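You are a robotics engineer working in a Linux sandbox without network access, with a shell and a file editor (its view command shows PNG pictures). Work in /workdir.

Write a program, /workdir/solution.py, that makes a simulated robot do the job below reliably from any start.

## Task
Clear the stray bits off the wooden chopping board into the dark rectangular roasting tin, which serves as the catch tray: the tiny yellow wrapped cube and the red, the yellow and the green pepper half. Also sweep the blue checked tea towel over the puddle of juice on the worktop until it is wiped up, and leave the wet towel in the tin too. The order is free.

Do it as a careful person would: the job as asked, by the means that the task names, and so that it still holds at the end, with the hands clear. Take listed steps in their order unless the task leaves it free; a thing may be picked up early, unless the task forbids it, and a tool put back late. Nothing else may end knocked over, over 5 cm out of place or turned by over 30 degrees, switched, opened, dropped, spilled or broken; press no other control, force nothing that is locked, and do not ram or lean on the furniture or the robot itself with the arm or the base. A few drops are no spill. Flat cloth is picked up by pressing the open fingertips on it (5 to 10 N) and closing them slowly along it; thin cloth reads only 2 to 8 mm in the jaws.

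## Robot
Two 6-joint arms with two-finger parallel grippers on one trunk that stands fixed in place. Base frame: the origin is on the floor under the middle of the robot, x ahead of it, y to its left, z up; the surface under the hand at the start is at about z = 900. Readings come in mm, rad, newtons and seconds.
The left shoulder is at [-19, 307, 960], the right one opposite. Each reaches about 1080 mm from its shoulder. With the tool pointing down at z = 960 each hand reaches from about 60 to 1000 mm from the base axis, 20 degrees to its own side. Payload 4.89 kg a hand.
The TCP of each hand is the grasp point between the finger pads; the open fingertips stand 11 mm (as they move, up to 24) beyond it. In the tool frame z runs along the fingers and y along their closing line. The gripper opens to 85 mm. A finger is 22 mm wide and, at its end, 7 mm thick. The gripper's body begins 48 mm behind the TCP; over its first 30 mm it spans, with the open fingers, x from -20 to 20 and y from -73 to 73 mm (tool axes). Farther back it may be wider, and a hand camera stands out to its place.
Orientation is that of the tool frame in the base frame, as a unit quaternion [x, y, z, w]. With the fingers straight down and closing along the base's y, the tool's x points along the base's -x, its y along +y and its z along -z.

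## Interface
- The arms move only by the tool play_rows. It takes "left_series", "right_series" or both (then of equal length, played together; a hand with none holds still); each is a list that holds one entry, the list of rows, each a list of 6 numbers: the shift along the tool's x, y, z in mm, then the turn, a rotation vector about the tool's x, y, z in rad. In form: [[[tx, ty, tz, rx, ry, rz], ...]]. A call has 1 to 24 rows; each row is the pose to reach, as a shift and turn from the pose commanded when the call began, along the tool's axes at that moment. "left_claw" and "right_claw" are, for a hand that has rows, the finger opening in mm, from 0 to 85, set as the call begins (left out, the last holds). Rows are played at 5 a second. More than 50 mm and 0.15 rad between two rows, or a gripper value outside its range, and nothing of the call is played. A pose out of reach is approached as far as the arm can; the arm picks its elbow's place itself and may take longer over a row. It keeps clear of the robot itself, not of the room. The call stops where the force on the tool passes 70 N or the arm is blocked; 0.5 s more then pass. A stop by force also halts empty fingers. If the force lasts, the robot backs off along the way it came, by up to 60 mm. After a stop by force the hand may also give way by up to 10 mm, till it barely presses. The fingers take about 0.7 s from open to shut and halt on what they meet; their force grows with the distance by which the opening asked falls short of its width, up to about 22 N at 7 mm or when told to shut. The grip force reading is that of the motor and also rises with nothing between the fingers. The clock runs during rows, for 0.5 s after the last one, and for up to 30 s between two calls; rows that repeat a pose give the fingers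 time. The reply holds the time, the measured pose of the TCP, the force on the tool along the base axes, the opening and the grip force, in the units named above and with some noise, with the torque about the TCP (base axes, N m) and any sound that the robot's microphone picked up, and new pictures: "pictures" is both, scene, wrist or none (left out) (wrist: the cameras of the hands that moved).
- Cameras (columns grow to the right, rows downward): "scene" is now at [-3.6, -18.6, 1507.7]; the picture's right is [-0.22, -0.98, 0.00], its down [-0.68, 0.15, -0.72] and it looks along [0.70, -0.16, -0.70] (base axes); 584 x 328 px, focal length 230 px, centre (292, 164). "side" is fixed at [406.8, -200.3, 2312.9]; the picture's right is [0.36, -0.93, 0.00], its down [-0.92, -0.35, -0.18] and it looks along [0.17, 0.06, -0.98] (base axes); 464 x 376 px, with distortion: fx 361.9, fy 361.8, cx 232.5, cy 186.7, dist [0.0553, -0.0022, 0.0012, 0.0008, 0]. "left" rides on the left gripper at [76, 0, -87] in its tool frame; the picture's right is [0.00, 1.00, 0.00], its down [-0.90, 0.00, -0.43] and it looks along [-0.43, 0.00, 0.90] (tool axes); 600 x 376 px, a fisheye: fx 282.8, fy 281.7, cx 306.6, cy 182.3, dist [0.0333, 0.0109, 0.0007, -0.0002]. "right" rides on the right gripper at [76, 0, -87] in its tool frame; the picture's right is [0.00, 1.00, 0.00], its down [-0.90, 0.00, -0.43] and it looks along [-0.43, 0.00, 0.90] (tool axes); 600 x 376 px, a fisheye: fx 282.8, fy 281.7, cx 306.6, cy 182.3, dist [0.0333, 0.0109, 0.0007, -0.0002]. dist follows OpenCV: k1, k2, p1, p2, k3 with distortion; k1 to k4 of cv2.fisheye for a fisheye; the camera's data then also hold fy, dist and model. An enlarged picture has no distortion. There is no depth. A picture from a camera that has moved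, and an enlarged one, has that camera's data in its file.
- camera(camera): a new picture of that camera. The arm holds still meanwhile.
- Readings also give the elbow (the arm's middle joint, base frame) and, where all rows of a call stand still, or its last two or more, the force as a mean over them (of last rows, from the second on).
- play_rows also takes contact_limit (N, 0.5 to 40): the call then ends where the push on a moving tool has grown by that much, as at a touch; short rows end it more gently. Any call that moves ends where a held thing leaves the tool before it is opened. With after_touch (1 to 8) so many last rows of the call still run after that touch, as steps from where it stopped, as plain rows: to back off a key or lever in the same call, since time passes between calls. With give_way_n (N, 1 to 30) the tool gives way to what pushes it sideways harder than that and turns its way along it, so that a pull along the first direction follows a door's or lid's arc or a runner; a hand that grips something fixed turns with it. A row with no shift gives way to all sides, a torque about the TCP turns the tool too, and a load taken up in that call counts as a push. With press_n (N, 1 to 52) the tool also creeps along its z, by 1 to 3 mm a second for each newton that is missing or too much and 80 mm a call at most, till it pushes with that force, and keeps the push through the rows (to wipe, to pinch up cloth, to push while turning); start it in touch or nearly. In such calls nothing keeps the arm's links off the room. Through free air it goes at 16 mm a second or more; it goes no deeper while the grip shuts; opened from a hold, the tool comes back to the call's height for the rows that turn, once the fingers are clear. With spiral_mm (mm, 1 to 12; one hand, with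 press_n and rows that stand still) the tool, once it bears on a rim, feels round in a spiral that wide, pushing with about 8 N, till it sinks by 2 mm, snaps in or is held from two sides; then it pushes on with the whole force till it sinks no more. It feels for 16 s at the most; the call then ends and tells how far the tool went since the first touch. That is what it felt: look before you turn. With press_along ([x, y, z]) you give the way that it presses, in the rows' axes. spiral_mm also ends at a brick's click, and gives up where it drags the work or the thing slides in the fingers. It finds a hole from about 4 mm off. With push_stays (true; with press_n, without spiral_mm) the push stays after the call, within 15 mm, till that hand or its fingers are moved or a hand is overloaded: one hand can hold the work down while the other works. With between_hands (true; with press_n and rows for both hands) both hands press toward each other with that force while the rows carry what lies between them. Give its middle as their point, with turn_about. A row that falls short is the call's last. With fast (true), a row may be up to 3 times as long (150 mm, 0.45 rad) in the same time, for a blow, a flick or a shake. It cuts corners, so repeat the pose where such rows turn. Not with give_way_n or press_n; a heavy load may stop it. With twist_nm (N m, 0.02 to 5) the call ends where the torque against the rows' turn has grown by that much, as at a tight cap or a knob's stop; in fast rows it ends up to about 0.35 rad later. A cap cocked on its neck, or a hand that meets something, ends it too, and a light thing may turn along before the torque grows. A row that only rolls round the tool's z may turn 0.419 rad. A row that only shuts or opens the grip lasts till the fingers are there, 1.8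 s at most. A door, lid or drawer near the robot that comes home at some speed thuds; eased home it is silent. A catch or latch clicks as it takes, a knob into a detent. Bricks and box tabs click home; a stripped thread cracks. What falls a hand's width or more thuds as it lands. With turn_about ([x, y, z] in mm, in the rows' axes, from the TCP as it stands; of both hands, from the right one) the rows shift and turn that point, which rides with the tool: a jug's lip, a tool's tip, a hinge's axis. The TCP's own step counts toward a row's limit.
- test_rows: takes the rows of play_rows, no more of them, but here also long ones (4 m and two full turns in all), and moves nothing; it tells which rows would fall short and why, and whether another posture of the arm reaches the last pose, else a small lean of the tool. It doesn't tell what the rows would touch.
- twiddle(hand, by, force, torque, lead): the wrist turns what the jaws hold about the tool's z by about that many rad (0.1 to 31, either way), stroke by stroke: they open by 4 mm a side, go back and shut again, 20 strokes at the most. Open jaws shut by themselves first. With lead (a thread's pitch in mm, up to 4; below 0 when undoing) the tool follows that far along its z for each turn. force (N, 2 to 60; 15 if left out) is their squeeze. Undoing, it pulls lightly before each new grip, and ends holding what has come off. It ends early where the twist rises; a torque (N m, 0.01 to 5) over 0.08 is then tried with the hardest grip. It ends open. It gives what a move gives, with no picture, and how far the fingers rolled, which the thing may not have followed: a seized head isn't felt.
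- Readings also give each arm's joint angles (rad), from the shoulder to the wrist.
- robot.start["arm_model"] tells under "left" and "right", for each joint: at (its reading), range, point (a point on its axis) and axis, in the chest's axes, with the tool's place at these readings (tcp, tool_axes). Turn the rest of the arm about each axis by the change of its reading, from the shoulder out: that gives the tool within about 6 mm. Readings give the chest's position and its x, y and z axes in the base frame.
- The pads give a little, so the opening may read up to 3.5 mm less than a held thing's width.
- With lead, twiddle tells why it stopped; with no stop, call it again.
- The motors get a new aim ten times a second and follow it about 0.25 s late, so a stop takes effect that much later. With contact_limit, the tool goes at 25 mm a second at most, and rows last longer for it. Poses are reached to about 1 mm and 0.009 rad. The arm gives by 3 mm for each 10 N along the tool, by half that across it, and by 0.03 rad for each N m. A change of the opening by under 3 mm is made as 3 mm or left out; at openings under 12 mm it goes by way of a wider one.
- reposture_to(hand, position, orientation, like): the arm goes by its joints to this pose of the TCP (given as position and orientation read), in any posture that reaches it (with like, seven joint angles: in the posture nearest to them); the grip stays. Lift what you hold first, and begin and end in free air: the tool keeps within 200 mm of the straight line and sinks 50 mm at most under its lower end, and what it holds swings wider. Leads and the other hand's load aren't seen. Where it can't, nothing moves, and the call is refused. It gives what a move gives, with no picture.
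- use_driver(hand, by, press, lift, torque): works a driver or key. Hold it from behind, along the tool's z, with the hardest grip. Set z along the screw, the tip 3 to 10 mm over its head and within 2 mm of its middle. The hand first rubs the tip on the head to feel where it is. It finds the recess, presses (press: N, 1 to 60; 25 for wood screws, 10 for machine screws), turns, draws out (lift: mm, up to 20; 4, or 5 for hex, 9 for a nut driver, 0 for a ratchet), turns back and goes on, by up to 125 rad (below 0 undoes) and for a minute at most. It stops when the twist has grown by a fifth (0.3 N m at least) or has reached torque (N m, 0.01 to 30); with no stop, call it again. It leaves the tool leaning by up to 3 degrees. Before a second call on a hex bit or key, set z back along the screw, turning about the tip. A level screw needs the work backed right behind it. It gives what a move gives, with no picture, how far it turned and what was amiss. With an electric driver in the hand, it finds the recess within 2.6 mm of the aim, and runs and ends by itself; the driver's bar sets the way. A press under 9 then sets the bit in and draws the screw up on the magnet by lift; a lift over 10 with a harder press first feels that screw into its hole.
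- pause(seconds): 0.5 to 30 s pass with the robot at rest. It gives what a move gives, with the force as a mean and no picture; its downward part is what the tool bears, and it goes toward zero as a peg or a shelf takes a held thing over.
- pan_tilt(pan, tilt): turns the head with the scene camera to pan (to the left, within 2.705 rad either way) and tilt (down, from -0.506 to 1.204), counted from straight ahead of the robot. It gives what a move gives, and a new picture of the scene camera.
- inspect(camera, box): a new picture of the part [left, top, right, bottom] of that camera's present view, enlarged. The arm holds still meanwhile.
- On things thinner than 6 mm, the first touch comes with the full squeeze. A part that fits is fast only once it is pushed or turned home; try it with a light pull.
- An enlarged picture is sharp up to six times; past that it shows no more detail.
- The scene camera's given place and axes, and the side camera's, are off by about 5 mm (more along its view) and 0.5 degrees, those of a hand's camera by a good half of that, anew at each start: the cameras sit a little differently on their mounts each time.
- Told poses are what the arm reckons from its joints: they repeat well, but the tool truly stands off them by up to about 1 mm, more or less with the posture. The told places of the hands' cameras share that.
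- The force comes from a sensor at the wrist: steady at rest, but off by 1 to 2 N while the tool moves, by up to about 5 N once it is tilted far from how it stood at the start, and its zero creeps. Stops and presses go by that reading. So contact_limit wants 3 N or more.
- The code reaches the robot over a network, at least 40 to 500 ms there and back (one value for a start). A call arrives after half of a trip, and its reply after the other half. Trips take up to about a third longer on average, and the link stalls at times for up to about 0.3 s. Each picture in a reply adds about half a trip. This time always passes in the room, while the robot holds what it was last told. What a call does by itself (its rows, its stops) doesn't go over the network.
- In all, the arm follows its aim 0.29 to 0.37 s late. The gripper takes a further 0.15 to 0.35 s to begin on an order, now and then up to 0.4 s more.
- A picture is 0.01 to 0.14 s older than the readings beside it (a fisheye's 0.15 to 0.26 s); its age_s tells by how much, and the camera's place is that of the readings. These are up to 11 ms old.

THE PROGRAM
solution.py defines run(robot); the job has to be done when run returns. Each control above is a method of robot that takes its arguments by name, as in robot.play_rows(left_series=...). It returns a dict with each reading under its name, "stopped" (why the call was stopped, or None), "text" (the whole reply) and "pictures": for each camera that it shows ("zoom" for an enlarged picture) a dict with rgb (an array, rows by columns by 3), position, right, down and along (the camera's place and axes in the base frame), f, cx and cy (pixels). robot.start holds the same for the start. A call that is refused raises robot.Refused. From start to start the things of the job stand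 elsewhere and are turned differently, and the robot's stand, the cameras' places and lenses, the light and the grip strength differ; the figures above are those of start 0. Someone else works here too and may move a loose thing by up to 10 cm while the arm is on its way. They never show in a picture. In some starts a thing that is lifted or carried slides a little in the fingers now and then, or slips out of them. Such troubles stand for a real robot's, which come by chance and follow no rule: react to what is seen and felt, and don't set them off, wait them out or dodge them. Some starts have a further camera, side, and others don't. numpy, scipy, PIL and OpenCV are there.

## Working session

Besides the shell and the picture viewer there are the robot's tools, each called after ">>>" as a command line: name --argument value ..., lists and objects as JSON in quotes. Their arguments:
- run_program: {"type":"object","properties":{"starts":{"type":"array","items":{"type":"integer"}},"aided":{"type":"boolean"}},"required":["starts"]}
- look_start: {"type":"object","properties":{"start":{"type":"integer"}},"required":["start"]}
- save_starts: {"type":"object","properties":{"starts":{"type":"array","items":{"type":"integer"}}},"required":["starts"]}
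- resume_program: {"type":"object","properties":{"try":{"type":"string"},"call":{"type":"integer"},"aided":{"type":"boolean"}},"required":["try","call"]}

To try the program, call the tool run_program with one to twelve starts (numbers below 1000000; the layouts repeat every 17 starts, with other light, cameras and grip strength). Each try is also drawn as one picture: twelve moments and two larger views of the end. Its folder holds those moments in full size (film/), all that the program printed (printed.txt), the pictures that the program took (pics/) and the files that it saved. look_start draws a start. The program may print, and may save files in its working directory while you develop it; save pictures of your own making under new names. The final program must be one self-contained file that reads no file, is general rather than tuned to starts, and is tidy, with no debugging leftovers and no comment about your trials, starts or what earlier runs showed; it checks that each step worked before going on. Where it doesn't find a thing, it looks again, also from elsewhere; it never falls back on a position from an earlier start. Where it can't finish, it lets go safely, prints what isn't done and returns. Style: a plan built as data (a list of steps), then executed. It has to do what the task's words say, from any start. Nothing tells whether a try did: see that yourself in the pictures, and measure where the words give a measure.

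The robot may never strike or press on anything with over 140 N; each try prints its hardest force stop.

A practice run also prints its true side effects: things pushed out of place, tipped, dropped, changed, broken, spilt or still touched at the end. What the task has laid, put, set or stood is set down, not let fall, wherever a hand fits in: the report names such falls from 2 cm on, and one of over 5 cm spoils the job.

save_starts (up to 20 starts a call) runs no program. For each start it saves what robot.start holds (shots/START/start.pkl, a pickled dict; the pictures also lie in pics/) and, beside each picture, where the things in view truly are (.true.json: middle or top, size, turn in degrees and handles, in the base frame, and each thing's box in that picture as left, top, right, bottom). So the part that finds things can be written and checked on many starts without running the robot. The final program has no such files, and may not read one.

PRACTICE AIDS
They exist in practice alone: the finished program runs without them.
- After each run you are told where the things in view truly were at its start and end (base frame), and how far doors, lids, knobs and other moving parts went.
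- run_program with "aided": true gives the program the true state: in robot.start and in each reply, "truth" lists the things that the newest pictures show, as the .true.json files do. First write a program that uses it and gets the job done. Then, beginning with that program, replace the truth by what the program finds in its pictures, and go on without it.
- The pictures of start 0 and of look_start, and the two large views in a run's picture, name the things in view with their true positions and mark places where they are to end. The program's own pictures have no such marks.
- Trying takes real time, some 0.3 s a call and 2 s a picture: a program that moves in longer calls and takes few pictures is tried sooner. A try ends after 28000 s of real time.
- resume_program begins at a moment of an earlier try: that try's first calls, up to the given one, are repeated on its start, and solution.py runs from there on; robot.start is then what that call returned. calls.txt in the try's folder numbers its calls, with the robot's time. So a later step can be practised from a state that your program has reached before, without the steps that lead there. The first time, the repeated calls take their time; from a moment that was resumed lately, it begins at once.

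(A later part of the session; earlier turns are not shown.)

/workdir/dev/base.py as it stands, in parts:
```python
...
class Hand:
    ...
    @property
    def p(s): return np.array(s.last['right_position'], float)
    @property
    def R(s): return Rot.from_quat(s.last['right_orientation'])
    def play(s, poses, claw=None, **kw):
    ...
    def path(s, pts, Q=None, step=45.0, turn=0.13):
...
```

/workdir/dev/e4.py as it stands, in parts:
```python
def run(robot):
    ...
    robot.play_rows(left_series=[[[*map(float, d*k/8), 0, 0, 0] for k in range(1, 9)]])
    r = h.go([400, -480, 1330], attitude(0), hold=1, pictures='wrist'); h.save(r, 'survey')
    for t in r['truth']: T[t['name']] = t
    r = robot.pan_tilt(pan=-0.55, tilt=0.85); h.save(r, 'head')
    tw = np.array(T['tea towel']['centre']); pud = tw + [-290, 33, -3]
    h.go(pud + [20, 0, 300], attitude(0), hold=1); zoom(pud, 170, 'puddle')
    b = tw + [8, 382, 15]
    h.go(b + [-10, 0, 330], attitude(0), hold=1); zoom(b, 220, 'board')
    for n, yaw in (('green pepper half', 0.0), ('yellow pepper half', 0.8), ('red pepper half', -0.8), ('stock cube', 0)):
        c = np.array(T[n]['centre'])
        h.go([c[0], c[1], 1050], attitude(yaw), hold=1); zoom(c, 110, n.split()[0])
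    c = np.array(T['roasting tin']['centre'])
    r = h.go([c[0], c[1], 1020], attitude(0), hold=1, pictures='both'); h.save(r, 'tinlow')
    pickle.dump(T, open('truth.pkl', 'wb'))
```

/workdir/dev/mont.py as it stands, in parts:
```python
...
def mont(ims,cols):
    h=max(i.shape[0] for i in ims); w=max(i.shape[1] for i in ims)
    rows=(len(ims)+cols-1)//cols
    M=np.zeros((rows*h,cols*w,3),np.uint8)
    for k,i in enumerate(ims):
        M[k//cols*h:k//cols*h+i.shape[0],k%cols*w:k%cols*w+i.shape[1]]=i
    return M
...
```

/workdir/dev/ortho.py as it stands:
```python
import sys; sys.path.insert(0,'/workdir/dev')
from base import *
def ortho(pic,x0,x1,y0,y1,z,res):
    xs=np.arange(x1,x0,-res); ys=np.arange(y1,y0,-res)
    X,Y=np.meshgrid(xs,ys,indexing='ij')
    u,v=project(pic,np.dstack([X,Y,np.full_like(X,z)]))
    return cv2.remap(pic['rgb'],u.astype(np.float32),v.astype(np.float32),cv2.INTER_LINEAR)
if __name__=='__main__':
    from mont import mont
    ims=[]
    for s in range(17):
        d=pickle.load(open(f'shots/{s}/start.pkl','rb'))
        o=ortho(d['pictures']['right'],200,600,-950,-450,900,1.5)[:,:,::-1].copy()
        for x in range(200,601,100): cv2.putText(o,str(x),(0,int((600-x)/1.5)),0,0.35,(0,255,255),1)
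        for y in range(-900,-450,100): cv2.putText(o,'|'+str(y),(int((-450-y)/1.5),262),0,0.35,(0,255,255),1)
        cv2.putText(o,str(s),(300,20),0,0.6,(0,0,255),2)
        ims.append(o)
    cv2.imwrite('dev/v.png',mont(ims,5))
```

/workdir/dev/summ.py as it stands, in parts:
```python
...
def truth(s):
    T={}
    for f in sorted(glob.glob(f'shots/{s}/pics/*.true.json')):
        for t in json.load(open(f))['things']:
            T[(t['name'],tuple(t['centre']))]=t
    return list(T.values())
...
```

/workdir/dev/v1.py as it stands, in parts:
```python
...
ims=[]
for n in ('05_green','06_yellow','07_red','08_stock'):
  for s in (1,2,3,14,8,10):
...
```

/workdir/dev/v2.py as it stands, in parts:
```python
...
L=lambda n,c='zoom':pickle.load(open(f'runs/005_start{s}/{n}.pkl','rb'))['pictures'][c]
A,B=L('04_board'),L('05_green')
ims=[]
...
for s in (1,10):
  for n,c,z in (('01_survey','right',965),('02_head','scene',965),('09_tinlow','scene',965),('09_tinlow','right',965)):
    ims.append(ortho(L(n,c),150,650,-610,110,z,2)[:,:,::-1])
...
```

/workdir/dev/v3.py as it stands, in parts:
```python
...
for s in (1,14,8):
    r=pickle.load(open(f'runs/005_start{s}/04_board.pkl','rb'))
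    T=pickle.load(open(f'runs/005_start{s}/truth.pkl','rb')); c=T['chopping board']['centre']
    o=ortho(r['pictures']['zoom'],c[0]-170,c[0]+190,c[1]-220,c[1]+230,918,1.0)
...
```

```bash
cd /workdir; cat > dev/v4.py <<'E'
import sys; sys.path.insert(0,'/workdir/dev')
from ortho import *; from mont import mont
ims=[]
cm=lambda x,k: cv2.applyColorMap(np.clip(128+x*128/k,0,255).astype(np.uint8),cv2.COLORMAP_JET)
for s in (1,14,8):
  for n,c,res,box in (('01_survey','right',2.5,(200,800,-1000,-250)),('03_puddle','zoom',1.25,(270,570,-880,-505))):
    r=pickle.load(open(f'runs/005_start{s}/{n}.pkl','rb'))
    o=ortho(r['pictures'][c],*box,900,res)
    g=np.log(cv2.GaussianBlur(o.astype(np.float32),(0,0),0.8)+6)
    a=g[...,0]-g[...,1]; b=g[...,1]-g[...,2]; L=g[...,1]
    h=b-2*a; h0=np.median(h[o.sum(2)>0]); print(s,n,h0)
    hp=np.abs(L-cv2.GaussianBlur(L,(0,0),4/res))
    T=cv2.medianBlur(np.clip(hp*1000,0,255).astype(np.uint8),int(7/res)*2+1)/1000
    print(np.percentile(T[o.sum(2)>0],[10,50,90]))
    ims+=[o[:,:,::-1],cm(cv2.GaussianBlur(h,(0,0),3/res)-h0,0.5),cm(T-0.06,0.06)]
cv2.imwrite('dev/v.png',mont(ims,6))
E
python3 dev/v4.py
```

```text
1 01_survey 0.038428307
[0.006 0.036 0.092]
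1 03_puddle 0.044671535
[0.053 0.08  0.133]
14 01_survey -0.07771778
[0.006 0.031 0.084]
14 03_puddle -0.072883844
[0.052 0.08  0.13 ]
8 01_survey -0.06253266
[0.005 0.032 0.088]
8 03_puddle -0.05666828
[0.053 0.079 0.117]
```

View /workdir/dev/v.png

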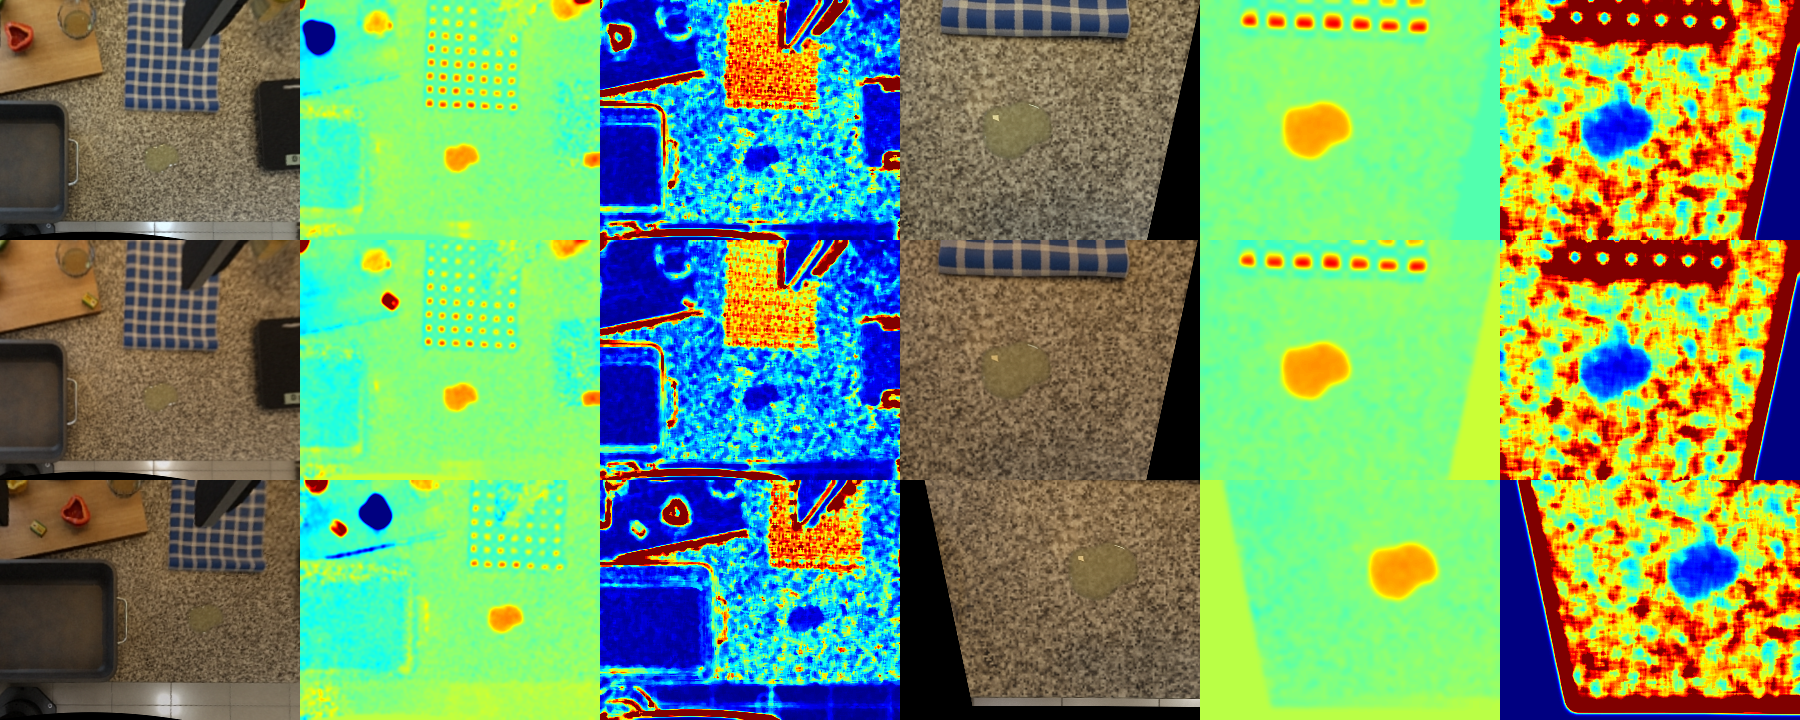

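```bash
cd /workdir; cat > dev/p1_vision.py <<'E'
"""Clear a chopping board into a roasting tin, wipe up a puddle and leave the towel in the tin.

The right hand does the work. Every picture is redrawn as a top view in base millimetres, in
which things are found by colour, texture and size. Lengths are in mm, angles in rad.
"""
import math
from dataclasses import dataclass

import cv2
import numpy as np
from scipy import ndimage, optimize
from scipy.spatial.transform import Rotation

WORKTOP_Z = 900.0                       # first guess; measured once the camera is calibrated
BOARD_SIZE, BOARD_HEIGHT = (367.0, 248.0), 18.0
TIN_SIZE, TIN_HEIGHT, TIN_FLOOR = (350.0, 270.0), 65.0, 4.0
TIN_HANDLE = 28.0
MAX_OPENING = 85.0
FINGER_WIDTH = 22.0
CAMERA_AXES = ("right", "down", "along")


@dataclass(frozen=True)
class Kind:
    """What a bit looks like, and how high it is seen and held above what it lies on."""
    colour: str
    area: tuple
    length: tuple
    outline_height: float
    tip_height: float


CUBE = "yellow cube"
KINDS = {
    CUBE: Kind("wrapper", (330, 1500), (26, 50), 6.0, 2.5),
    "red pepper half": Kind("red", (1500, 4300), (54, 90), 25.0, 6.0),
    "yellow pepper half": Kind("yellow", (1700, 5400), (58, 94), 27.0, 6.0),
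    "green pepper half": Kind("green", (1800, 5800), (62, 104), 26.0, 6.0),
}


# ------------------------------------------------------------------------------ geometry

def unit(angle):
    return np.array([math.cos(angle), math.sin(angle)])


def distance(a, b):
    """The distance of two points on the plan."""
    return math.hypot(a[0] - b[0], a[1] - b[1])


def half_turn(angle):
    """The angle of the same line within a quarter turn of zero."""
    return (angle + math.pi / 2) % math.pi - math.pi / 2


def attitude(yaw=0.0, lean=0.0):
    """Fingers down and closing along the base's y, then leant to point ahead, then turned."""
    return Rotation.from_euler("ZY", [yaw, -lean]) * Rotation.from_quat([0, 1, 0, 0])


def tip_reach(opening):
    """How far the fingertips stand beyond the TCP at this opening."""
    return float(np.interp(opening, [0, 25, 40, 56, 72, 85], [24.5, 24, 22.8, 20.3, 16.2, 11]))


@dataclass
class Rectangle:
    centre: np.ndarray
    angle: float
    size: tuple

    @property
    def axes(self):
        return np.array([unit(self.angle), unit(self.angle + math.pi / 2)])

    def to_base(self, local):
        return self.centre + np.asarray(local) @ self.axes

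    def to_local(self, points):
        return (np.asarray(points) - self.centre) @ self.axes.T

    def depth(self, points):
        """How far points lie inside the outline; negative outside."""
        return (np.array(self.size) / 2 - np.abs(self.to_local(points))).min(axis=-1)


def project(picture, points):
    """The columns and rows at which a camera shows points."""
    rays = np.asarray(points, float) - picture["position"]
    x, y, z = (rays @ picture[axis] for axis in CAMERA_AXES)
    if picture.get("model") == "fisheye":
        radius = np.hypot(x, y) + 1e-9
        angle = np.arctan2(radius, z)
        scale = angle * np.polyval([*picture["dist"][::-1], 1], angle ** 2) / radius
    else:
        scale = 1 / np.maximum(z, 1e-3)
    return (picture["f"] * x * scale + picture["cx"],
            picture.get("fy", picture["f"]) * y * scale + picture["cy"])


def hidden_by_hand(picture, points):
    """Which points the gripper hides from its own camera."""
    tcp, rotation, opening = picture["hand"]
    camera = (picture["position"] - tcp) @ rotation.as_matrix()
    rays = (points - picture["position"]) @ rotation.as_matrix()
    reach = (FINGER_WIDTH / 2 + 2 - camera[0]) / np.minimum(rays[..., 0], -1e-3)
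    y, z = np.abs(camera[1] + reach * rays[..., 1]), camera[2] + reach * rays[..., 2]
    finger = (y > 0.35 * opening - 4) & (y < opening / 2 + 16) & (z < tip_reach(opening) + 4)
    return finger | ((y > opening / 2) & (y < 90) & (z < -5)) | (z < -32)


class TopView:
    """A picture redrawn on a level plane: columns run along the base's x, rows along its y."""

    def __init__(self, picture, centre, radius, z, grain=1.0):
        self.z, self.grain, self.eye = z, grain, picture["position"]
        self.origin = np.asarray(centre[:2], float) - radius
        steps = np.arange(0, 2 * radius, grain)
        self.xy = self.origin + np.dstack(np.meshgrid(steps, steps))
        points = np.dstack([self.xy, np.full(self.xy.shape[:2], z)])
        u, v = (a.astype(np.float32) for a in project(picture, points))
        rgb = picture["rgb"].astype(np.float32)
        shrink = grain * picture["f"] / math.dist(self.eye, [*centre[:2], z])
        rgb = cv2.GaussianBlur(rgb, (0, 0), max(0.5, 0.45 * shrink))
        self.rgb = cv2.remap(rgb, u, v, cv2.INTER_LINEAR, borderMode=cv2.BORDER_REPLICATE)
        self.valid = (u > 1) & (v > 1) & (u < rgb.shape[1] - 2) & (v < rgb.shape[0] - 2)
        if picture.get("model") == "fisheye":
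            self.valid &= np.hypot(u - picture["cx"], v - picture["cy"]) < 1.1 * picture["f"]
        if "hand" in picture:
            self.valid &= ~hidden_by_hand(picture, points)
        red, self.light, blue = np.moveaxis(np.log(self.rgb + 6), 2, 0)
        self.redness, self.yellowness = red - self.light, self.light - blue
        # Stone, wood, metal and their shadows all have a tint near zero, in warm or cool light.
        self.tint = self.yellowness - 2 * self.redness
        if self.valid.any():
            self.tint -= np.median(self.tint[self.valid])

    def blur(self, image, mm):
        return cv2.GaussianBlur(image.astype(np.float32), (0, 0), mm / self.grain)

    def morph(self, mask, operation, mm):
        width = 2 * round(mm / self.grain / 2) + 1
        disc = cv2.getStructuringElement(cv2.MORPH_ELLIPSE, (width, width))
        return cv2.morphologyEx(mask.astype(np.uint8), operation, disc) > 0

    def grow(self, mask, mm):
        return self.morph(mask, cv2.MORPH_DILATE, 2 * mm)

    def solid(self, mask, gap, neck):
        """The mask with gaps and holes filled and with thin parts taken off."""
        filled = ndimage.binary_fill_holes(self.morph(mask & self.valid, cv2.MORPH_CLOSE, gap))
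        return self.morph(filled, cv2.MORPH_OPEN, neck)

    def area(self, mask):
        return float(mask.sum()) * self.grain ** 2

    def blobs(self, mask, least_area):
        labels, count = ndimage.label(mask)
        areas = np.bincount(labels.ravel(), minlength=count + 1) * self.grain ** 2
        return [labels == k for k in range(1, count + 1) if areas[k] >= least_area]

    def whole(self, blob):
        """Whether a blob lies all in view."""
        seen = ndimage.binary_erosion(self.valid, iterations=2)
        return (blob & ~seen).sum() * self.grain < 6

    def outline(self, blob):
        contours, _ = cv2.findContours(blob.astype(np.uint8), cv2.RETR_EXTERNAL, cv2.CHAIN_APPROX_NONE)
        return self.origin + max(contours, key=len)[:, 0] * self.grain

    def at_height(self, points, z):
        """Where points of this view truly are if they lie at another height."""
        return self.eye[:2] + (points - self.eye[:2]) * (self.eye[2] - z) / (self.eye[2] - self.z)

    def sample(self, image, points):
        columns, rows = np.moveaxis((points - self.origin) / self.grain, -1, 0)
        return ndimage.map_coordinates(image.astype(np.float32), [rows, columns], order=1, mode="nearest")

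    def room(self, free):
        """The distance to the nearest place that is not free; negative within such places."""
        return self.grain * (ndimage.distance_transform_edt(free) - ndimage.distance_transform_edt(~free))

    def speckle(self):
        """The usual fine contrast round each place: high on granite, low on smooth things."""
        fine = np.abs(self.light - self.blur(self.light, 4))
        window = 2 * round(7 / self.grain) + 1
        return cv2.medianBlur(np.clip(fine * 1000, 0, 255).astype(np.uint8), window) / 1000


# ------------------------------------------------------------------------------ finding things

def fit_rectangle(view, feature, size, step):
    """The rectangle of this size within which a feature rises by about a step, and how well it fits."""
    rise = np.dstack(np.gradient(view.blur(feature, 3))[::-1]) * 8 / (view.grain * step)
    rise /= np.maximum(1, np.linalg.norm(rise, axis=2, keepdims=True))
    rise[view.grow(~view.valid, 8)] = 0
    places, inward = [], []
    for axis in (0, 1):
        for side in (-1, 1):
            for along in np.arange(20 - size[1 - axis] / 2, size[1 - axis] / 2 - 19, 4):
                places.append(np.roll([side * size[axis] / 2, along], axis))
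                inward.append(np.roll([-side, 0], axis))
    places, inward = np.array(places), np.array(inward, float)

    def best_place(angle):
        turned = Rectangle(np.zeros(2), angle, size)
        half = int(math.hypot(*size) / 2 / view.grain) + 1
        columns, rows = (np.round(turned.to_base(places) / view.grain).astype(int) + half).T
        kernel = np.zeros((2 * half + 1, 2 * half + 1, 2), np.float32)
        np.add.at(kernel, (rows, columns), turned.to_base(inward))
        score = sum(cv2.filter2D(rise[..., k], -1, kernel[..., k], borderType=cv2.BORDER_CONSTANT)
                    for k in (0, 1))
        return score.max(), *view.xy.reshape(-1, 2)[score.argmax()], angle

    def fit(guess):
        rectangle = Rectangle(guess[:2], guess[2] / 200, size)
        found = np.stack([view.sample(rise[..., k], rectangle.to_base(places)) for k in (0, 1)], axis=1)
        return (found * (inward @ rectangle.axes)).sum(axis=1).mean()

    _, x, y, angle = max(best_place(angle) for angle in np.radians(np.arange(0, 180, 3)))
    start = np.array([x, y, 200 * angle])
    result = optimize.minimize(lambda guess: -fit(guess), start, method="Nelder-Mead",
                               options={"initial_simplex": start + 4 * np.eye(4, 3), "xatol": 0.2})
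    return Rectangle(result.x[:2], result.x[2] / 200 % math.pi, size), -result.fun


def find_tin(picture, near, radius, worktop):
    view = TopView(picture, near, radius, worktop + TIN_HEIGHT, 3.0)
    tin, quality = fit_rectangle(view, -view.light, TIN_SIZE, 0.5)
    inside = view.valid & (tin.depth(view.xy) > 0)
    around = view.valid & (np.abs(tin.depth(view.xy) + 35) < 25)
    if quality < 0.36 or np.percentile(view.light[inside], 30) > np.median(view.light[around]) - 0.3:
        return None
    return tin


def find_board(picture, near, radius, worktop):
    view = TopView(picture, near, radius, worktop + BOARD_HEIGHT, 3.0)
    warmth = view.redness + view.yellowness
    board, quality = fit_rectangle(view, warmth, BOARD_SIZE, 0.3)
    inside = view.valid & (board.depth(view.xy) > 0)
    if quality < 0.36 or np.median(warmth[inside]) < np.median(warmth[view.valid]) + 0.2:
        return None
    return board


@dataclass
class Patch:
    """A flat thing as one top view shows it."""
    view: TopView
    mask: np.ndarray

    @property
    def points(self):
        return self.view.xy[self.mask]

    @property
    def centre(self):
        return self.points.mean(axis=0)

    @property
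    def angle(self):
        """The direction of its long side."""
        _, (width, height), degrees = cv2.minAreaRect(self.view.outline(self.mask).astype(np.float32))
        return half_turn(math.radians(degrees + (90 if width < height else 0)))


def cloth_mask(view):
    blue = (view.yellowness < -0.2) & (view.yellowness + view.redness < -0.33)
    return view.solid(view.morph(blue, cv2.MORPH_OPEN, 4), 30, 14)


def find_towel(picture, near, radius, z):
    view = TopView(picture, near, radius, z, 2.0)
    blobs = view.blobs(cloth_mask(view), 8000)
    return Patch(view, max(blobs, key=np.sum)) if blobs else None


def juice_mask(view):
    """What has the faint yellow tint of juice."""
    tint = view.blur(view.tint, 2.5)
    return view.valid & (tint > 0.12) & ~view.grow(cloth_mask(view), 8)


def find_puddle(picture, near, radius, worktop):
    """A smooth, tinted patch that has speckled worktop of like brightness all round it."""
    view = TopView(picture, near, radius, worktop, 2.0)
    speckle, best, least = view.speckle(), None, 0.8
    for blob in view.blobs(view.solid(juice_mask(view), 8, 8), 800):
        ring = view.grow(blob, 30) & ~view.grow(blob, 10) & view.valid
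        if not view.whole(blob) or np.percentile(view.tint[blob], 90) > 0.6:
            continue
        if np.abs(np.percentile(view.light[ring], [25, 75]) - np.median(view.light[blob])).max() > 0.5:
            continue
        if abs(np.median(view.redness[ring]) - np.median(view.redness[blob])) > 0.15:
            continue
        smoothness = np.median(speckle[blob]) / (np.percentile(speckle[ring], 25) + 1e-3)
        if smoothness < least:
            best, least = Patch(view, blob), smoothness
    return best


@dataclass
class Bit:
    name: str
    view: TopView
    mask: np.ndarray
    outline: np.ndarray
    centre: np.ndarray
    support: float


def find_bits(view, support_at):
    """Everything in a view that has the colour and size of one of the bits."""
    green = (view.tint > 0.45) & (view.redness < -0.03)
    masks = {
        "red": view.solid((view.tint < -0.6) & (view.redness > 0.55), 5, 9),
        "green": view.solid(green, 5, 15),
        "yellow": view.solid((view.tint > 0.4) & ~green, 5, 21),
    }
    large = np.zeros_like(view.valid)
    for mask in masks.values():
        for blob in view.blobs(mask, KINDS[CUBE].area[1]):
            large |= blob
    masks["wrapper"] = view.solid((view.tint > 0.3) & ~view.grow(large, 3), 17, 7)
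    bits = []
    for name, kind in KINDS.items():
        for blob in view.blobs(masks[kind.colour], kind.area[0]):
            support = support_at(view.at_height(view.xy[blob].mean(axis=0), view.z + kind.outline_height))
            outline = view.at_height(view.outline(blob), support + kind.outline_height)
            polygon = outline.astype(np.float32)
            area, length = cv2.contourArea(polygon), 2 * cv2.minEnclosingCircle(polygon)[1]
            if not (kind.area[0] < area < kind.area[1] and kind.length[0] < length < kind.length[1]):
                continue
            if not view.whole(blob) or area < 0.85 * cv2.contourArea(cv2.convexHull(polygon)):
                continue
            if name == CUBE and np.percentile(view.tint[blob], 90) < 0.5:
                continue
            centre = view.at_height(view.xy[blob].mean(axis=0), support + kind.outline_height)
            bits.append(Bit(name, view, blob, outline, centre, support))
    return bits


@dataclass
class Grasp:
    centre: np.ndarray
    yaw: float
    width: float
    opening: float
    z: float
    cost: float


def room_round(bit, board):
    """Maps of the room to other things and to anything that is not bare board."""
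    view = bit.view
    own = view.grow(bit.mask, 6) | ~view.valid
    on_board = board.depth(view.at_height(view.xy, view.z))
    plain = np.abs(view.blur(view.tint, 1)) < 0.25
    sharp = np.abs(view.light - view.blur(view.light, 2)) > 0.07
    sharp = view.solid(sharp & ~own & (on_board > 4), 9, 3)
    wood = plain & ~sharp & (on_board > 0)
    stone = plain & (view.speckle() > 0.035) & (on_board < 0)
    free = view.morph(wood | stone | own, cv2.MORPH_CLOSE, 3)
    return view.room(free), view.room(wood | own)


def plan_grasp(bit, board, keep_yaw=None, avoid=()):
    """The way to close the fingers on a bit that is narrow, square to its sides and roomy."""
    kind, view = KINDS[bit.name], bit.view
    room, bare_room = room_round(bit, board)
    local = bit.outline - bit.centre

    def sides(yaw, shift, half):
        across, closing = local @ unit(yaw), local @ unit(yaw + math.pi / 2)
        strip = closing[np.abs(across - np.clip(shift, across.min() + 1, across.max() - 1)) <= half]
        return np.array([strip.min(), strip.max()])

    grasps = []
    for yaw in np.radians(np.arange(-90, 90, 3)):
        for shift in (0.0,) if bit.name == CUBE else (-8.0, -4.0, 0.0, 4.0, 8.0):
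            low, high = sides(yaw, shift, FINGER_WIDTH / 2)
            width = high - low
            opening = min(MAX_OPENING, width + 22)
            centre = bit.centre + shift * unit(yaw) + (low + high) / 2 * unit(yaw + math.pi / 2)
            slant = (sides(yaw, shift + 7, 3) - sides(yaw, shift - 7, 3)) / 14
            tipping = width - min(np.ptp(sides(yaw + turn, shift, FINGER_WIDTH / 2)) for turn in (-0.2, 0, 0.2))
            fingers = np.array([centre + across * unit(yaw) + side * (opening / 2 + out) * unit(yaw + math.pi / 2)
                                for side in (-1, 1) for across in (-11, 0, 11) for out in (3, 10)])
            fingers = view.eye[:2] + (fingers - view.eye[:2]) * (view.eye[2] - view.z) / (
                view.eye[2] - bit.support - kind.outline_height)
            cost = (0.3 * width + 2.5 * max(0, width - 70) + 6 * max(0, width - 77) + 0.6 * abs(shift)
                    + 22 * abs(slant[1] - slant[0]) + 10 * abs(slant.sum()) + 2.5 * tipping
                    + 1.5 * np.clip(10 - view.sample(room, fingers).min(), 0, 25)
                    + 0.5 * np.clip(10 - view.sample(bare_room, fingers).min(), 0, 20)
                    + sum(30 for other in avoid if abs(half_turn(yaw - other)) < 0.3))
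            if keep_yaw is not None:
                cost += min(8, 15 * abs(half_turn(yaw - keep_yaw)))
            aim = yaw if keep_yaw is None else keep_yaw + half_turn(yaw - keep_yaw)
            z = bit.support + kind.tip_height + tip_reach(width)
            grasps.append(Grasp(centre, aim, width, opening, z, cost))
    return min(grasps, key=lambda grasp: grasp.cost)


def remounted(picture, correction):
    """The picture with its camera shifted and turned along and about its own axes."""
    axes = np.array([picture[axis] for axis in CAMERA_AXES])
    turned = Rotation.from_rotvec(correction[3:6]).as_matrix().T @ axes
    return {**picture, "position": picture["position"] + correction[:3] @ axes, **dict(zip(CAMERA_AXES, turned))}


def calibrate(pictures, centre, worktop):
    """The camera's mounting error and the worktop's height that make views of the stone agree."""
    patch, slack = 18, 24
    views = [TopView(picture, centre, 150, worktop) for picture in pictures]
    fine = [view.light - view.blur(view.light, 6) for view in views]
    matches = []
    for k in range(1, len(views)):
        usable = ~views[0].grow(~(views[0].valid & views[k].valid), patch + 8)
        for row in range(patch + slack, 300 - patch - slack, 20):
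            for column in range(patch + slack, 300 - patch - slack, 20):
                if not usable[row, column]:
                    continue
                wanted, searched = (image[row - half:row + half + 1, column - half:column + half + 1]
                                    for image, half in ((fine[0], patch), (fine[k], patch + slack)))
                score = cv2.matchTemplate(searched, wanted, cv2.TM_CCOEFF_NORMED)
                j, i = np.unravel_index(score.argmax(), score.shape)
                if score[j, i] > 0.7 and 0 < min(i, j) and max(i, j) < 2 * slack:
                    lines = score[j, i - 1:i + 2], score[j - 1:j + 2, i]
                    peak = np.array([i, j]) + [(a - c) / (2 * (a - 2 * b + c)) for a, b, c in lines]
                    place = views[0].xy[row, column]
                    matches.append((k, *place, *(place + peak - slack)))
    if len(matches) < 60 or len({match[0] for match in matches}) < 2:
        return None
    matches = np.array(matches)

    def landing(k, places, guess):
        told, true = pictures[k], remounted(pictures[k], guess)
        rays = np.c_[places, np.full(len(places), worktop)] - told["position"]
        rays = rays @ np.array([told[a] for a in CAMERA_AXES]).T @ np.array([true[a] for a in CAMERA_AXES])
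        return true["position"][:2] + rays[:, :2] * (worktop + guess[6] - true["position"][2]) / rays[:, 2:]

    def misfit(guess):
        pairs = [(k, matches[matches[:, 0] == k]) for k in range(1, len(views))]
        return np.concatenate([(landing(0, pair[:, 1:3], guess) - landing(k, pair[:, 3:5], guess)).ravel()
                               for k, pair in pairs])

    spread = np.array([3, 3, 3, 0.005, 0.005, 0.005, 4])
    result = optimize.least_squares(lambda guess: np.r_[misfit(guess), 2 * guess / spread], np.zeros(7),
                                    x_scale=spread, loss="soft_l1")
    if np.median(np.abs(misfit(result.x))) > 1.0:
        return None
    return result.x[:6], worktop + result.x[6]
E
cat > dev/t1.py <<'E'
import sys,time,pickle; sys.path.insert(0,'/workdir/dev')
from p1_vision import *; from mont import mont
import p1_vision as V
oldfit=V.fit_rectangle
def fr(*a):
    r=oldfit(*a); print('   q %.2f'%r[1],end=' '); return r
V.fit_rectangle=fr
def load(s,n,c):
    r=pickle.load(open(f'runs/005_start{s}/{n}.pkl','rb')); p=dict(r['pictures'][c])
    if c=='zoom': p['hand']=(r['pose'][0],Rotation.from_quat(r['pose'][1]),85)
    if c=='right': p['hand']=(np.array(r['right_position']),Rotation.from_quat(r['right_orientation']),85)
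    return p
def show(b,g,board):
    v=b.view; im=v.rgb[:,:,::-1].astype(np.uint8).copy()
    room,bare=room_round(b,board)
    im[bare<0]=im[bare<0]*0.6+np.array([100,0,0]); im[room<0]=im[room<0]*0.5+np.array([100,0,120]); im[~v.valid]//=3
    def px(P):
        P=v.eye[:2]+(P-v.eye[:2])*(v.eye[2]-v.z)/(v.eye[2]-b.support-KINDS[b.name].outline_height)
        return np.round((P-v.origin)/v.grain).astype(np.int32)
    cv2.polylines(im,[px(b.outline)],True,(255,255,255),1)
    for sd in (-1,1):
        P=np.array([g.centre+a*unit(g.yaw)+sd*(g.opening/2+o)*unit(g.yaw+np.pi/2) for a,o in ((-11,0),(11,0),(11,7),(-11,7))])
        cv2.polylines(im,[px(P)],True,(0,255,255),1)
    cv2.putText(im,'w%.0f c%.0f'%(g.width,g.cost),(3,12),0,0.45,(0,255,255),1)
    return im
if __name__=='__main__':
  ims=[]
  for s in (1,2,3,14,8,10):
    T=pickle.load(open(f'runs/005_start{s}/truth.pkl','rb')); print('==',s,T['roasting tin']['centre'],T['chopping board']['centre'])
    t=time.time()
    for n,c in (('01_survey','right'),('02_head','scene'),('09_tinlow','scene'),('09_tinlow','right')):
        r=find_tin(load(s,n,c),(450,-350),450,900); print(n,c,r and (r.centre.round(),round(np.degrees(r.angle))),end='')
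    print()
    for n,c in (('01_survey','right'),('04_board','zoom')):
        board=find_board(load(s,n,c),(650,-350),450,900); print(n,c,board and (board.centre.round(),round(np.degrees(board.angle))),end='')
    for n,c in (('01_survey','right'),('03_puddle','zoom')):
        r=find_puddle(load(s,n,c),(500,-500),500,900); print(' puddle',r and (r.centre.round(),r.view.area(r.mask)),end='')
    print(' %.1fs'%(time.time()-t))
    sup=lambda p: 918 if board.depth(p)>0 else 900
    bits=find_bits(TopView(load(s,'04_board','zoom'),board.centre,260,918),sup)
    print('  ',[(b.name[:8],b.centre.round().tolist(),round(cv2.contourArea(b.outline.astype(np.float32)))) for b in bits])
    for n,name in (('05_green','green pepper half'),('06_yellow','yellow pepper half'),('07_red','red pepper half'),('08_stock',CUBE)):
        c=T[name if name!=CUBE else 'stock cube']['centre']
        bs=[b for b in find_bits(TopView(load(s,n,'zoom'),c,110,918),sup) if b.name==name]
        if not bs: print('MISSING',name); ims.append(np.zeros((220,220,3),np.uint8)); continue
        t=time.time(); g=plan_grasp(bs[0],board); ims.append(show(bs[0],g,board))
    print('   plan %.2fs'%(time.time()-t))
  cv2.imwrite('dev/v.png',mont(ims,8))
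E
python3 dev/t1.py
```

```text
== 1 [390.0, -250.0, 932.0] [698.0, -300.0, 909.0]
   q 0.55 01_survey right (array([ 379., -246.]), 89)   q 0.55 02_head scene (array([ 366., -255.]), 90)   q 0.53 09_tinlow scene (array([ 365., -254.]), 91)   q 0.26 09_tinlow right None
   q 0.51 01_survey right (array([ 687., -301.]), 101)   q 0.74 04_board zoom (array([ 697., -298.]), 102) puddle (array([ 407., -650.]), 4296.0) puddle (array([ 409., -648.]), 4344.0) 2.9s
   [('yellow c', [611.0, -164.0], 801), ('red pepp', [683.0, -309.0], 3036), ('yellow p', [680.0, -178.0], 4192), ('green pe', [777.0, -238.0], 4475)]
   plan 0.04s
== 2 [390.0, -200.0, 932.0] [698.0, -250.0, 909.0]
   q 0.53 01_survey right (array([ 381., -213.]), 90)   q 0.54 02_head scene (array([ 379., -205.]), 89)   q 0.55 09_tinlow scene (array([ 352., -205.]), 89)   q 0.25 09_tinlow right None
   q 0.48 01_survey right (array([ 689., -253.]), 101)   q 0.76 04_board zoom (array([ 700., -252.]), 102) puddle (array([ 410., -603.]), 4164.0) puddle (array([ 412., -603.]), 4224.0) 2.8s
   [('yellow c', [646.0, -346.0], 806), ('yellow c', [792.0, -261.0], 385), ('red pepp', [634.0, -255.0], 3047), ('yellow p', [589.0, -157.0], 4088), ('yellow p', [824.0, -73.0], 2014), ('green pe', [773.0, -228.0], 3858)]
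   plan 0.04s
== 3 [390.0, -250.0, 932.0] [698.0, -300.0, 909.0]
   q 0.57 01_survey right (array([ 379., -255.]), 89)   q 0.57 02_head scene (array([ 381., -249.]), 90)   q 0.50 09_tinlow scene (array([ 363., -249.]), 90)   q 0.27 09_tinlow right None
   q 0.44 01_survey right None   q 0.77 04_board zoom (array([ 696., -298.]), 101) puddle (array([ 406., -650.]), 4268.0) puddle (array([ 409., -648.]), 4328.0) 2.8s
   [('yellow c', [642.0, -438.0], 854), ('red pepp', [621.0, -313.0], 3091), ('yellow p', [591.0, -196.0], 4186), ('yellow p', [821.0, -118.0], 2044), ('green pe', [771.0, -295.0], 4312)]
   plan 0.03s
== 14 [390.0, -250.0, 932.0] [698.0, -300.0, 909.0]
   q 0.61 01_survey right (array([ 382., -242.]), 89)   q 0.54 02_head scene (array([ 366., -253.]), 90)   q 0.53 09_tinlow scene (array([ 367., -253.]), 90)   q 0.25 09_tinlow right None
   q 0.56 01_survey right None   q 0.70 04_board zoom (array([ 699., -295.]), 102) puddle (array([ 409., -648.]), 4284.0) puddle (array([ 409., -647.]), 4364.0) 2.7s
   [('yellow c', [632.0, -474.0], 911), ('red pepp', [588.0, -204.0], 3269), ('yellow p', [679.0, -229.0], 4260), ('yellow p', [825.0, -113.0], 2132), ('green pe', [774.0, -248.0], 4330)]
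   plan 0.03s
== 8 [436.0, -349.0, 932.0] [748.0, -400.0, 909.0]
   q 0.61 01_survey right (array([ 426., -361.]), 90)   q 0.42 02_head scene (array([ 383., -311.]), 0)   q 0.37 09_tinlow scene (array([ 405., -348.]), 90)   q 0.22 09_tinlow right None
   q 0.48 01_survey right (array([ 737., -411.]), 101)   q 0.77 04_board zoom (array([ 746., -408.]), 101) puddle (array([ 456., -761.]), 4248.0) puddle (array([ 458., -756.]), 4332.0) 2.7s
   [('yellow c', [663.0, -349.0], 796), ('red pepp', [689.0, -441.0], 3075), ('yellow p', [774.0, -291.0], 4072), ('yellow p', [872.0, -228.0], 2042), ('green pe', [821.0, -404.0], 4408)]
   plan 0.03s
== 10 [373.0, -295.0, 932.0] [698.0, -250.0, 909.0]
   q 0.68 01_survey right (array([ 362., -284.]), 91)   q 0.65 02_head scene (array([ 360., -293.]), 91)   q 0.60 09_tinlow scene (array([ 360., -294.]), 90)   q 0.18 09_tinlow right None
   q 0.48 01_survey right None   q 0.74 04_board zoom (array([ 697., -246.]), 102) puddle (array([ 408., -598.]), 4372.0) puddle (array([ 409., -596.]), 4432.0) 2.7s
   [('yellow c', [619.0, -356.0], 854), ('red pepp', [627.0, -216.0], 3180), ('yellow p', [679.0, -124.0], 4276), ('yellow p', [824.0, -65.0], 2082), ('green pe', [773.0, -243.0], 4448)]
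   plan 0.03s
```

View /workdir/dev/v.png

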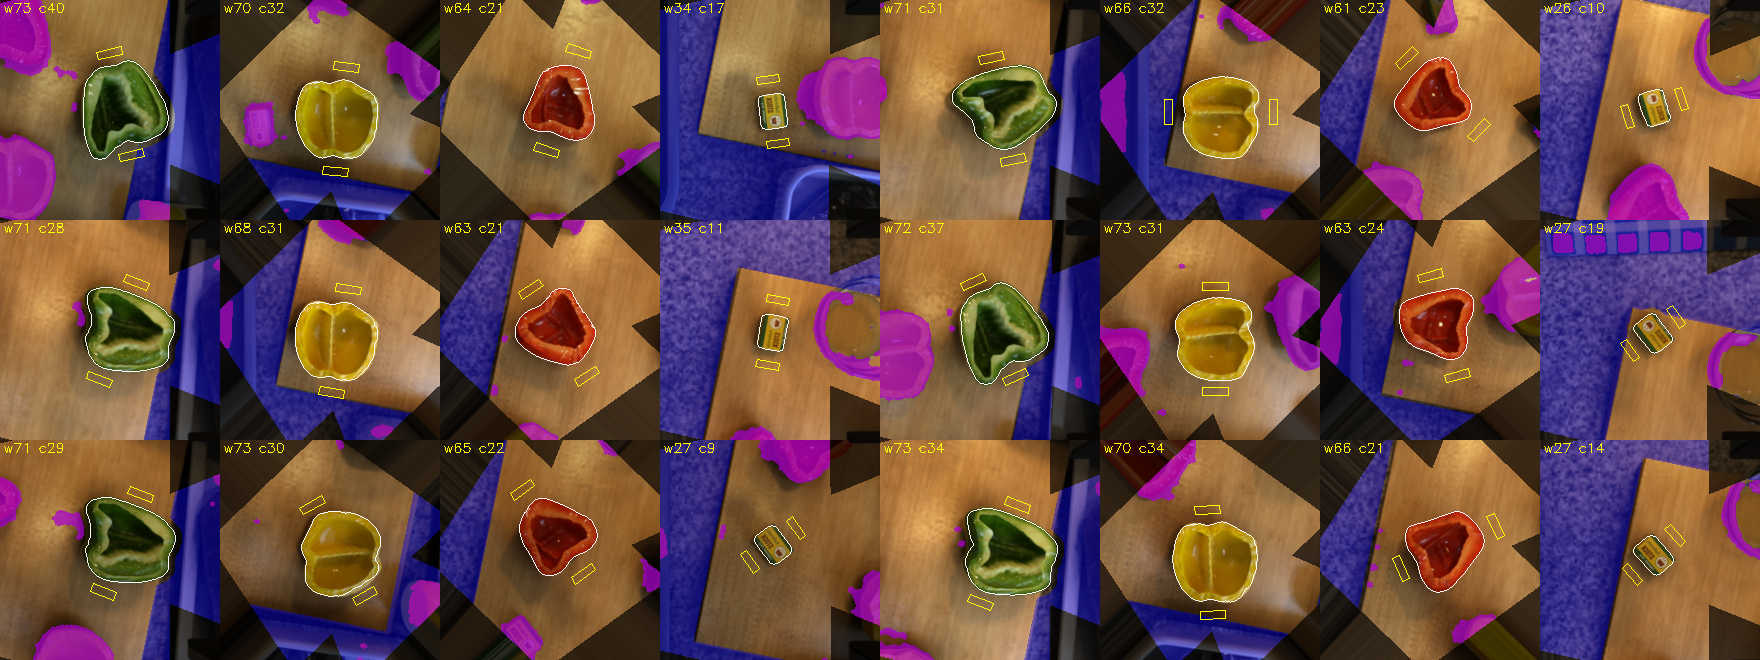

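```bash
cd /workdir; python3 - <<'E'
import re
s=open('dev/p1_vision.py').read()
a=s.index('def fit_rectangle'); b=s.index('@dataclass\nclass Patch')
s=s[:a]+'''def fit_box(view, feature, size, height, step):
    """The box with its top in the view's plane within whose outline a feature rises by about a step.

    Gives its rectangle and how much of the outline is borne out, from 0 to 1.
    """
    rise = np.dstack(np.gradient(view.blur(feature, 3))[::-1]) * 8 / (view.grain * step)
    rise /= np.sqrt(1 + (rise ** 2).sum(axis=2, keepdims=True))
    rise[view.grow(~view.valid, 8)] = 0
    edges = [(np.roll([side * size[axis] / 2, along], axis), np.roll([-side, 0.0], axis))
             for axis in (0, 1) for side in (-1, 1)
             for along in np.arange(20 - size[1 - axis] / 2, size[1 - axis] / 2 - 19, 4)]
    places, normals = (np.array(part) for part in zip(*edges))
    middle = view.xy.mean(axis=(0, 1))

    def silhouette(box):
        top, inward = box.to_base(places), normals @ box.axes
        foot = view.shown_at(top, view.z - height)
        return np.where(((foot - top) * inward).sum(axis=1, keepdims=True) < 0, foot, top), inward

    def best_place(angle):
        points, inward = silhouette(Rectangle(middle, angle, size))
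        cells = np.round((points - middle) / view.grain).astype(int)
        half = np.abs(cells).max()
        kernel = np.zeros((2 * half + 1, 2 * half + 1, 2), np.float32)
        np.add.at(kernel, (cells[:, 1] + half, cells[:, 0] + half), inward)
        score = sum(cv2.filter2D(rise[..., k], -1, kernel[..., k], borderType=cv2.BORDER_CONSTANT)
                    for k in (0, 1))
        return score.max(), *view.xy.reshape(-1, 2)[score.argmax()], angle

    def misfit(guess):
        points, inward = silhouette(Rectangle(guess[:2], guess[2] / 200, size))
        return -sum(view.sample(rise[..., k], points) @ inward[:, k] for k in (0, 1)) / len(points)

    _, x, y, angle = max(best_place(angle) for angle in np.radians(np.arange(0, 180, 3)))
    start = np.array([x, y, 200 * angle])
    result = optimize.minimize(misfit, start, method="Nelder-Mead",
                               options={"initial_simplex": start + 4 * np.eye(4, 3), "xatol": 0.2})
    return Rectangle(result.x[:2], result.x[2] / 200 % math.pi, size), -result.fun


def stands_out(view, feature, box, step):
    """Whether a feature is clearly higher just inside a rectangle than round it."""
    depth = box.depth(view.xy)
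    inside, around = (view.valid & (np.abs(depth - middle) < 15) for middle in (20, -30))
    return inside.any() and around.any() and np.median(feature[inside]) > np.median(feature[around]) + step


def find_tin(picture, near, radius, worktop):
    view = TopView(picture, near, radius, worktop + TIN_HEIGHT, 3.0)
    rim, quality = fit_box(view, -view.light, tuple(side - TIN_RIM for side in TIN_SIZE), TIN_HEIGHT, 0.5)
    if quality < 0.3 or not stands_out(view, -view.light, rim, 0.25):
        return None
    return Rectangle(rim.centre, rim.angle, TIN_SIZE)


def find_board(picture, near, radius, worktop):
    view = TopView(picture, near, radius, worktop + BOARD_HEIGHT, 3.0)
    warmth = view.redness + view.yellowness
    board, quality = fit_box(view, warmth, BOARD_SIZE, 0.0, 0.3)
    return board if quality > 0.3 and stands_out(view, warmth, board, 0.2) else None


'''+s[b:]
s=s.replace("TIN_HANDLE = 28.0","TIN_RIM, TIN_HANDLE = 8.0, 28.0")
s=s.replace('''    def sample(self''','''    def shown_at(self, points, z):
        """Where this view shows points that lie at another height."""
        return self.eye[:2] + (points - self.eye[:2]) * (self.eye[2] - self.z) / (self.eye[2] - z)

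    def sample(self''')
s=s.replace('''            fingers = view.eye[:2] + (fingers - view.eye[:2]) * (view.eye[2] - view.z) / (
                view.eye[2] - bit.support - kind.outline_height)
''','''            fingers = view.shown_at(fingers, bit.support + kind.outline_height)
''')
s=s.replace("on_board = board.depth(view.at_height(view.xy, view.z))","on_board = board.depth(view.xy)")
s=s.replace("image.astype(np.float32), [rows","np.asarray(image, np.float32), [rows")
open('dev/p1_vision.py','w').write(s)
t=open('dev/t1.py').read().replace('fit_rectangle','fit_box').replace("find_tin(load(s,n,c),(450,-350),450,900)","find_tin(load(s,n,c),*(((450,-350),450) if n=='01_survey' else (np.array(T['roasting tin']['centre'][:2])+[30,-40],330)),900)")
open('dev/t1.py','w').write(t)
E
python3 dev/t1.py | grep -v "plan\|yellow c"
```

```text
== 1 [390.0, -250.0, 932.0] [698.0, -300.0, 909.0]
   q 0.49 01_survey right (array([ 382., -242.]), 89)   q 0.69 02_head scene (array([ 392., -257.]), 90)   q 0.57 09_tinlow scene (array([ 392., -257.]), 90)   q 0.16 09_tinlow right None
   q 0.43 01_survey right (array([ 687., -301.]), 101)   q 0.58 04_board zoom (array([ 697., -298.]), 102) puddle (array([ 407., -650.]), 4296.0) puddle (array([ 409., -648.]), 4344.0) 2.3s
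== 2 [390.0, -200.0, 932.0] [698.0, -250.0, 909.0]
   q 0.58 01_survey right (array([ 383., -209.]), 89)   q 0.70 02_head scene (array([ 380., -205.]), 89)   q 0.58 09_tinlow scene (array([ 380., -205.]), 89)   q 0.21 09_tinlow right None
   q 0.40 01_survey right (array([ 689., -253.]), 101)   q 0.60 04_board zoom (array([ 700., -252.]), 102) puddle (array([ 410., -603.]), 4164.0) puddle (array([ 412., -603.]), 4224.0) 2.3s
== 3 [390.0, -250.0, 932.0] [698.0, -300.0, 909.0]
   q 0.51 01_survey right (array([ 381., -252.]), 89)   q 0.70 02_head scene (array([ 388., -251.]), 90)   q 0.59 09_tinlow scene (array([ 389., -251.]), 90)   q 0.18 09_tinlow right None
   q 0.42 01_survey right (array([ 687., -299.]), 101)   q 0.61 04_board zoom (array([ 697., -297.]), 102) puddle (array([ 406., -650.]), 4268.0) puddle (array([ 409., -648.]), 4328.0) 2.2s
== 14 [390.0, -250.0, 932.0] [698.0, -300.0, 909.0]
   q 0.54 01_survey right (array([ 383., -236.]), 90)   q 0.66 02_head scene (array([ 396., -256.]), 90)   q 0.54 09_tinlow scene (array([ 397., -255.]), 91)   q 0.15 09_tinlow right None
   q 0.47 01_survey right None   q 0.56 04_board zoom (array([ 699., -294.]), 102) puddle (array([ 409., -648.]), 4284.0) puddle (array([ 409., -647.]), 4364.0) 2.2s
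== 8 [436.0, -349.0, 932.0] [748.0, -400.0, 909.0]
   q 0.56 01_survey right (array([ 428., -354.]), 90)   q 0.54 02_head scene (array([ 432., -340.]), 91)   q 0.49 09_tinlow scene (array([ 437., -342.]), 94)   q 0.16 09_tinlow right None
   q 0.41 01_survey right (array([ 737., -411.]), 101)   q 0.60 04_board zoom (array([ 746., -407.]), 102) puddle (array([ 456., -761.]), 4248.0) puddle (array([ 458., -756.]), 4332.0) 2.2s
== 10 [373.0, -295.0, 932.0] [698.0, -250.0, 909.0]
   q 0.61 01_survey right (array([ 362., -283.]), 91)   q 0.58 02_head scene (array([ 369., -298.]), 91)   q 0.52 09_tinlow scene (array([ 375., -300.]), 93)   q 0.14 09_tinlow right None
   q 0.40 01_survey right (array([ 690., -249.]), 102)   q 0.57 04_board zoom (array([ 697., -246.]), 102) puddle (array([ 408., -598.]), 4372.0) puddle (array([ 409., -596.]), 4432.0) 2.2s
```

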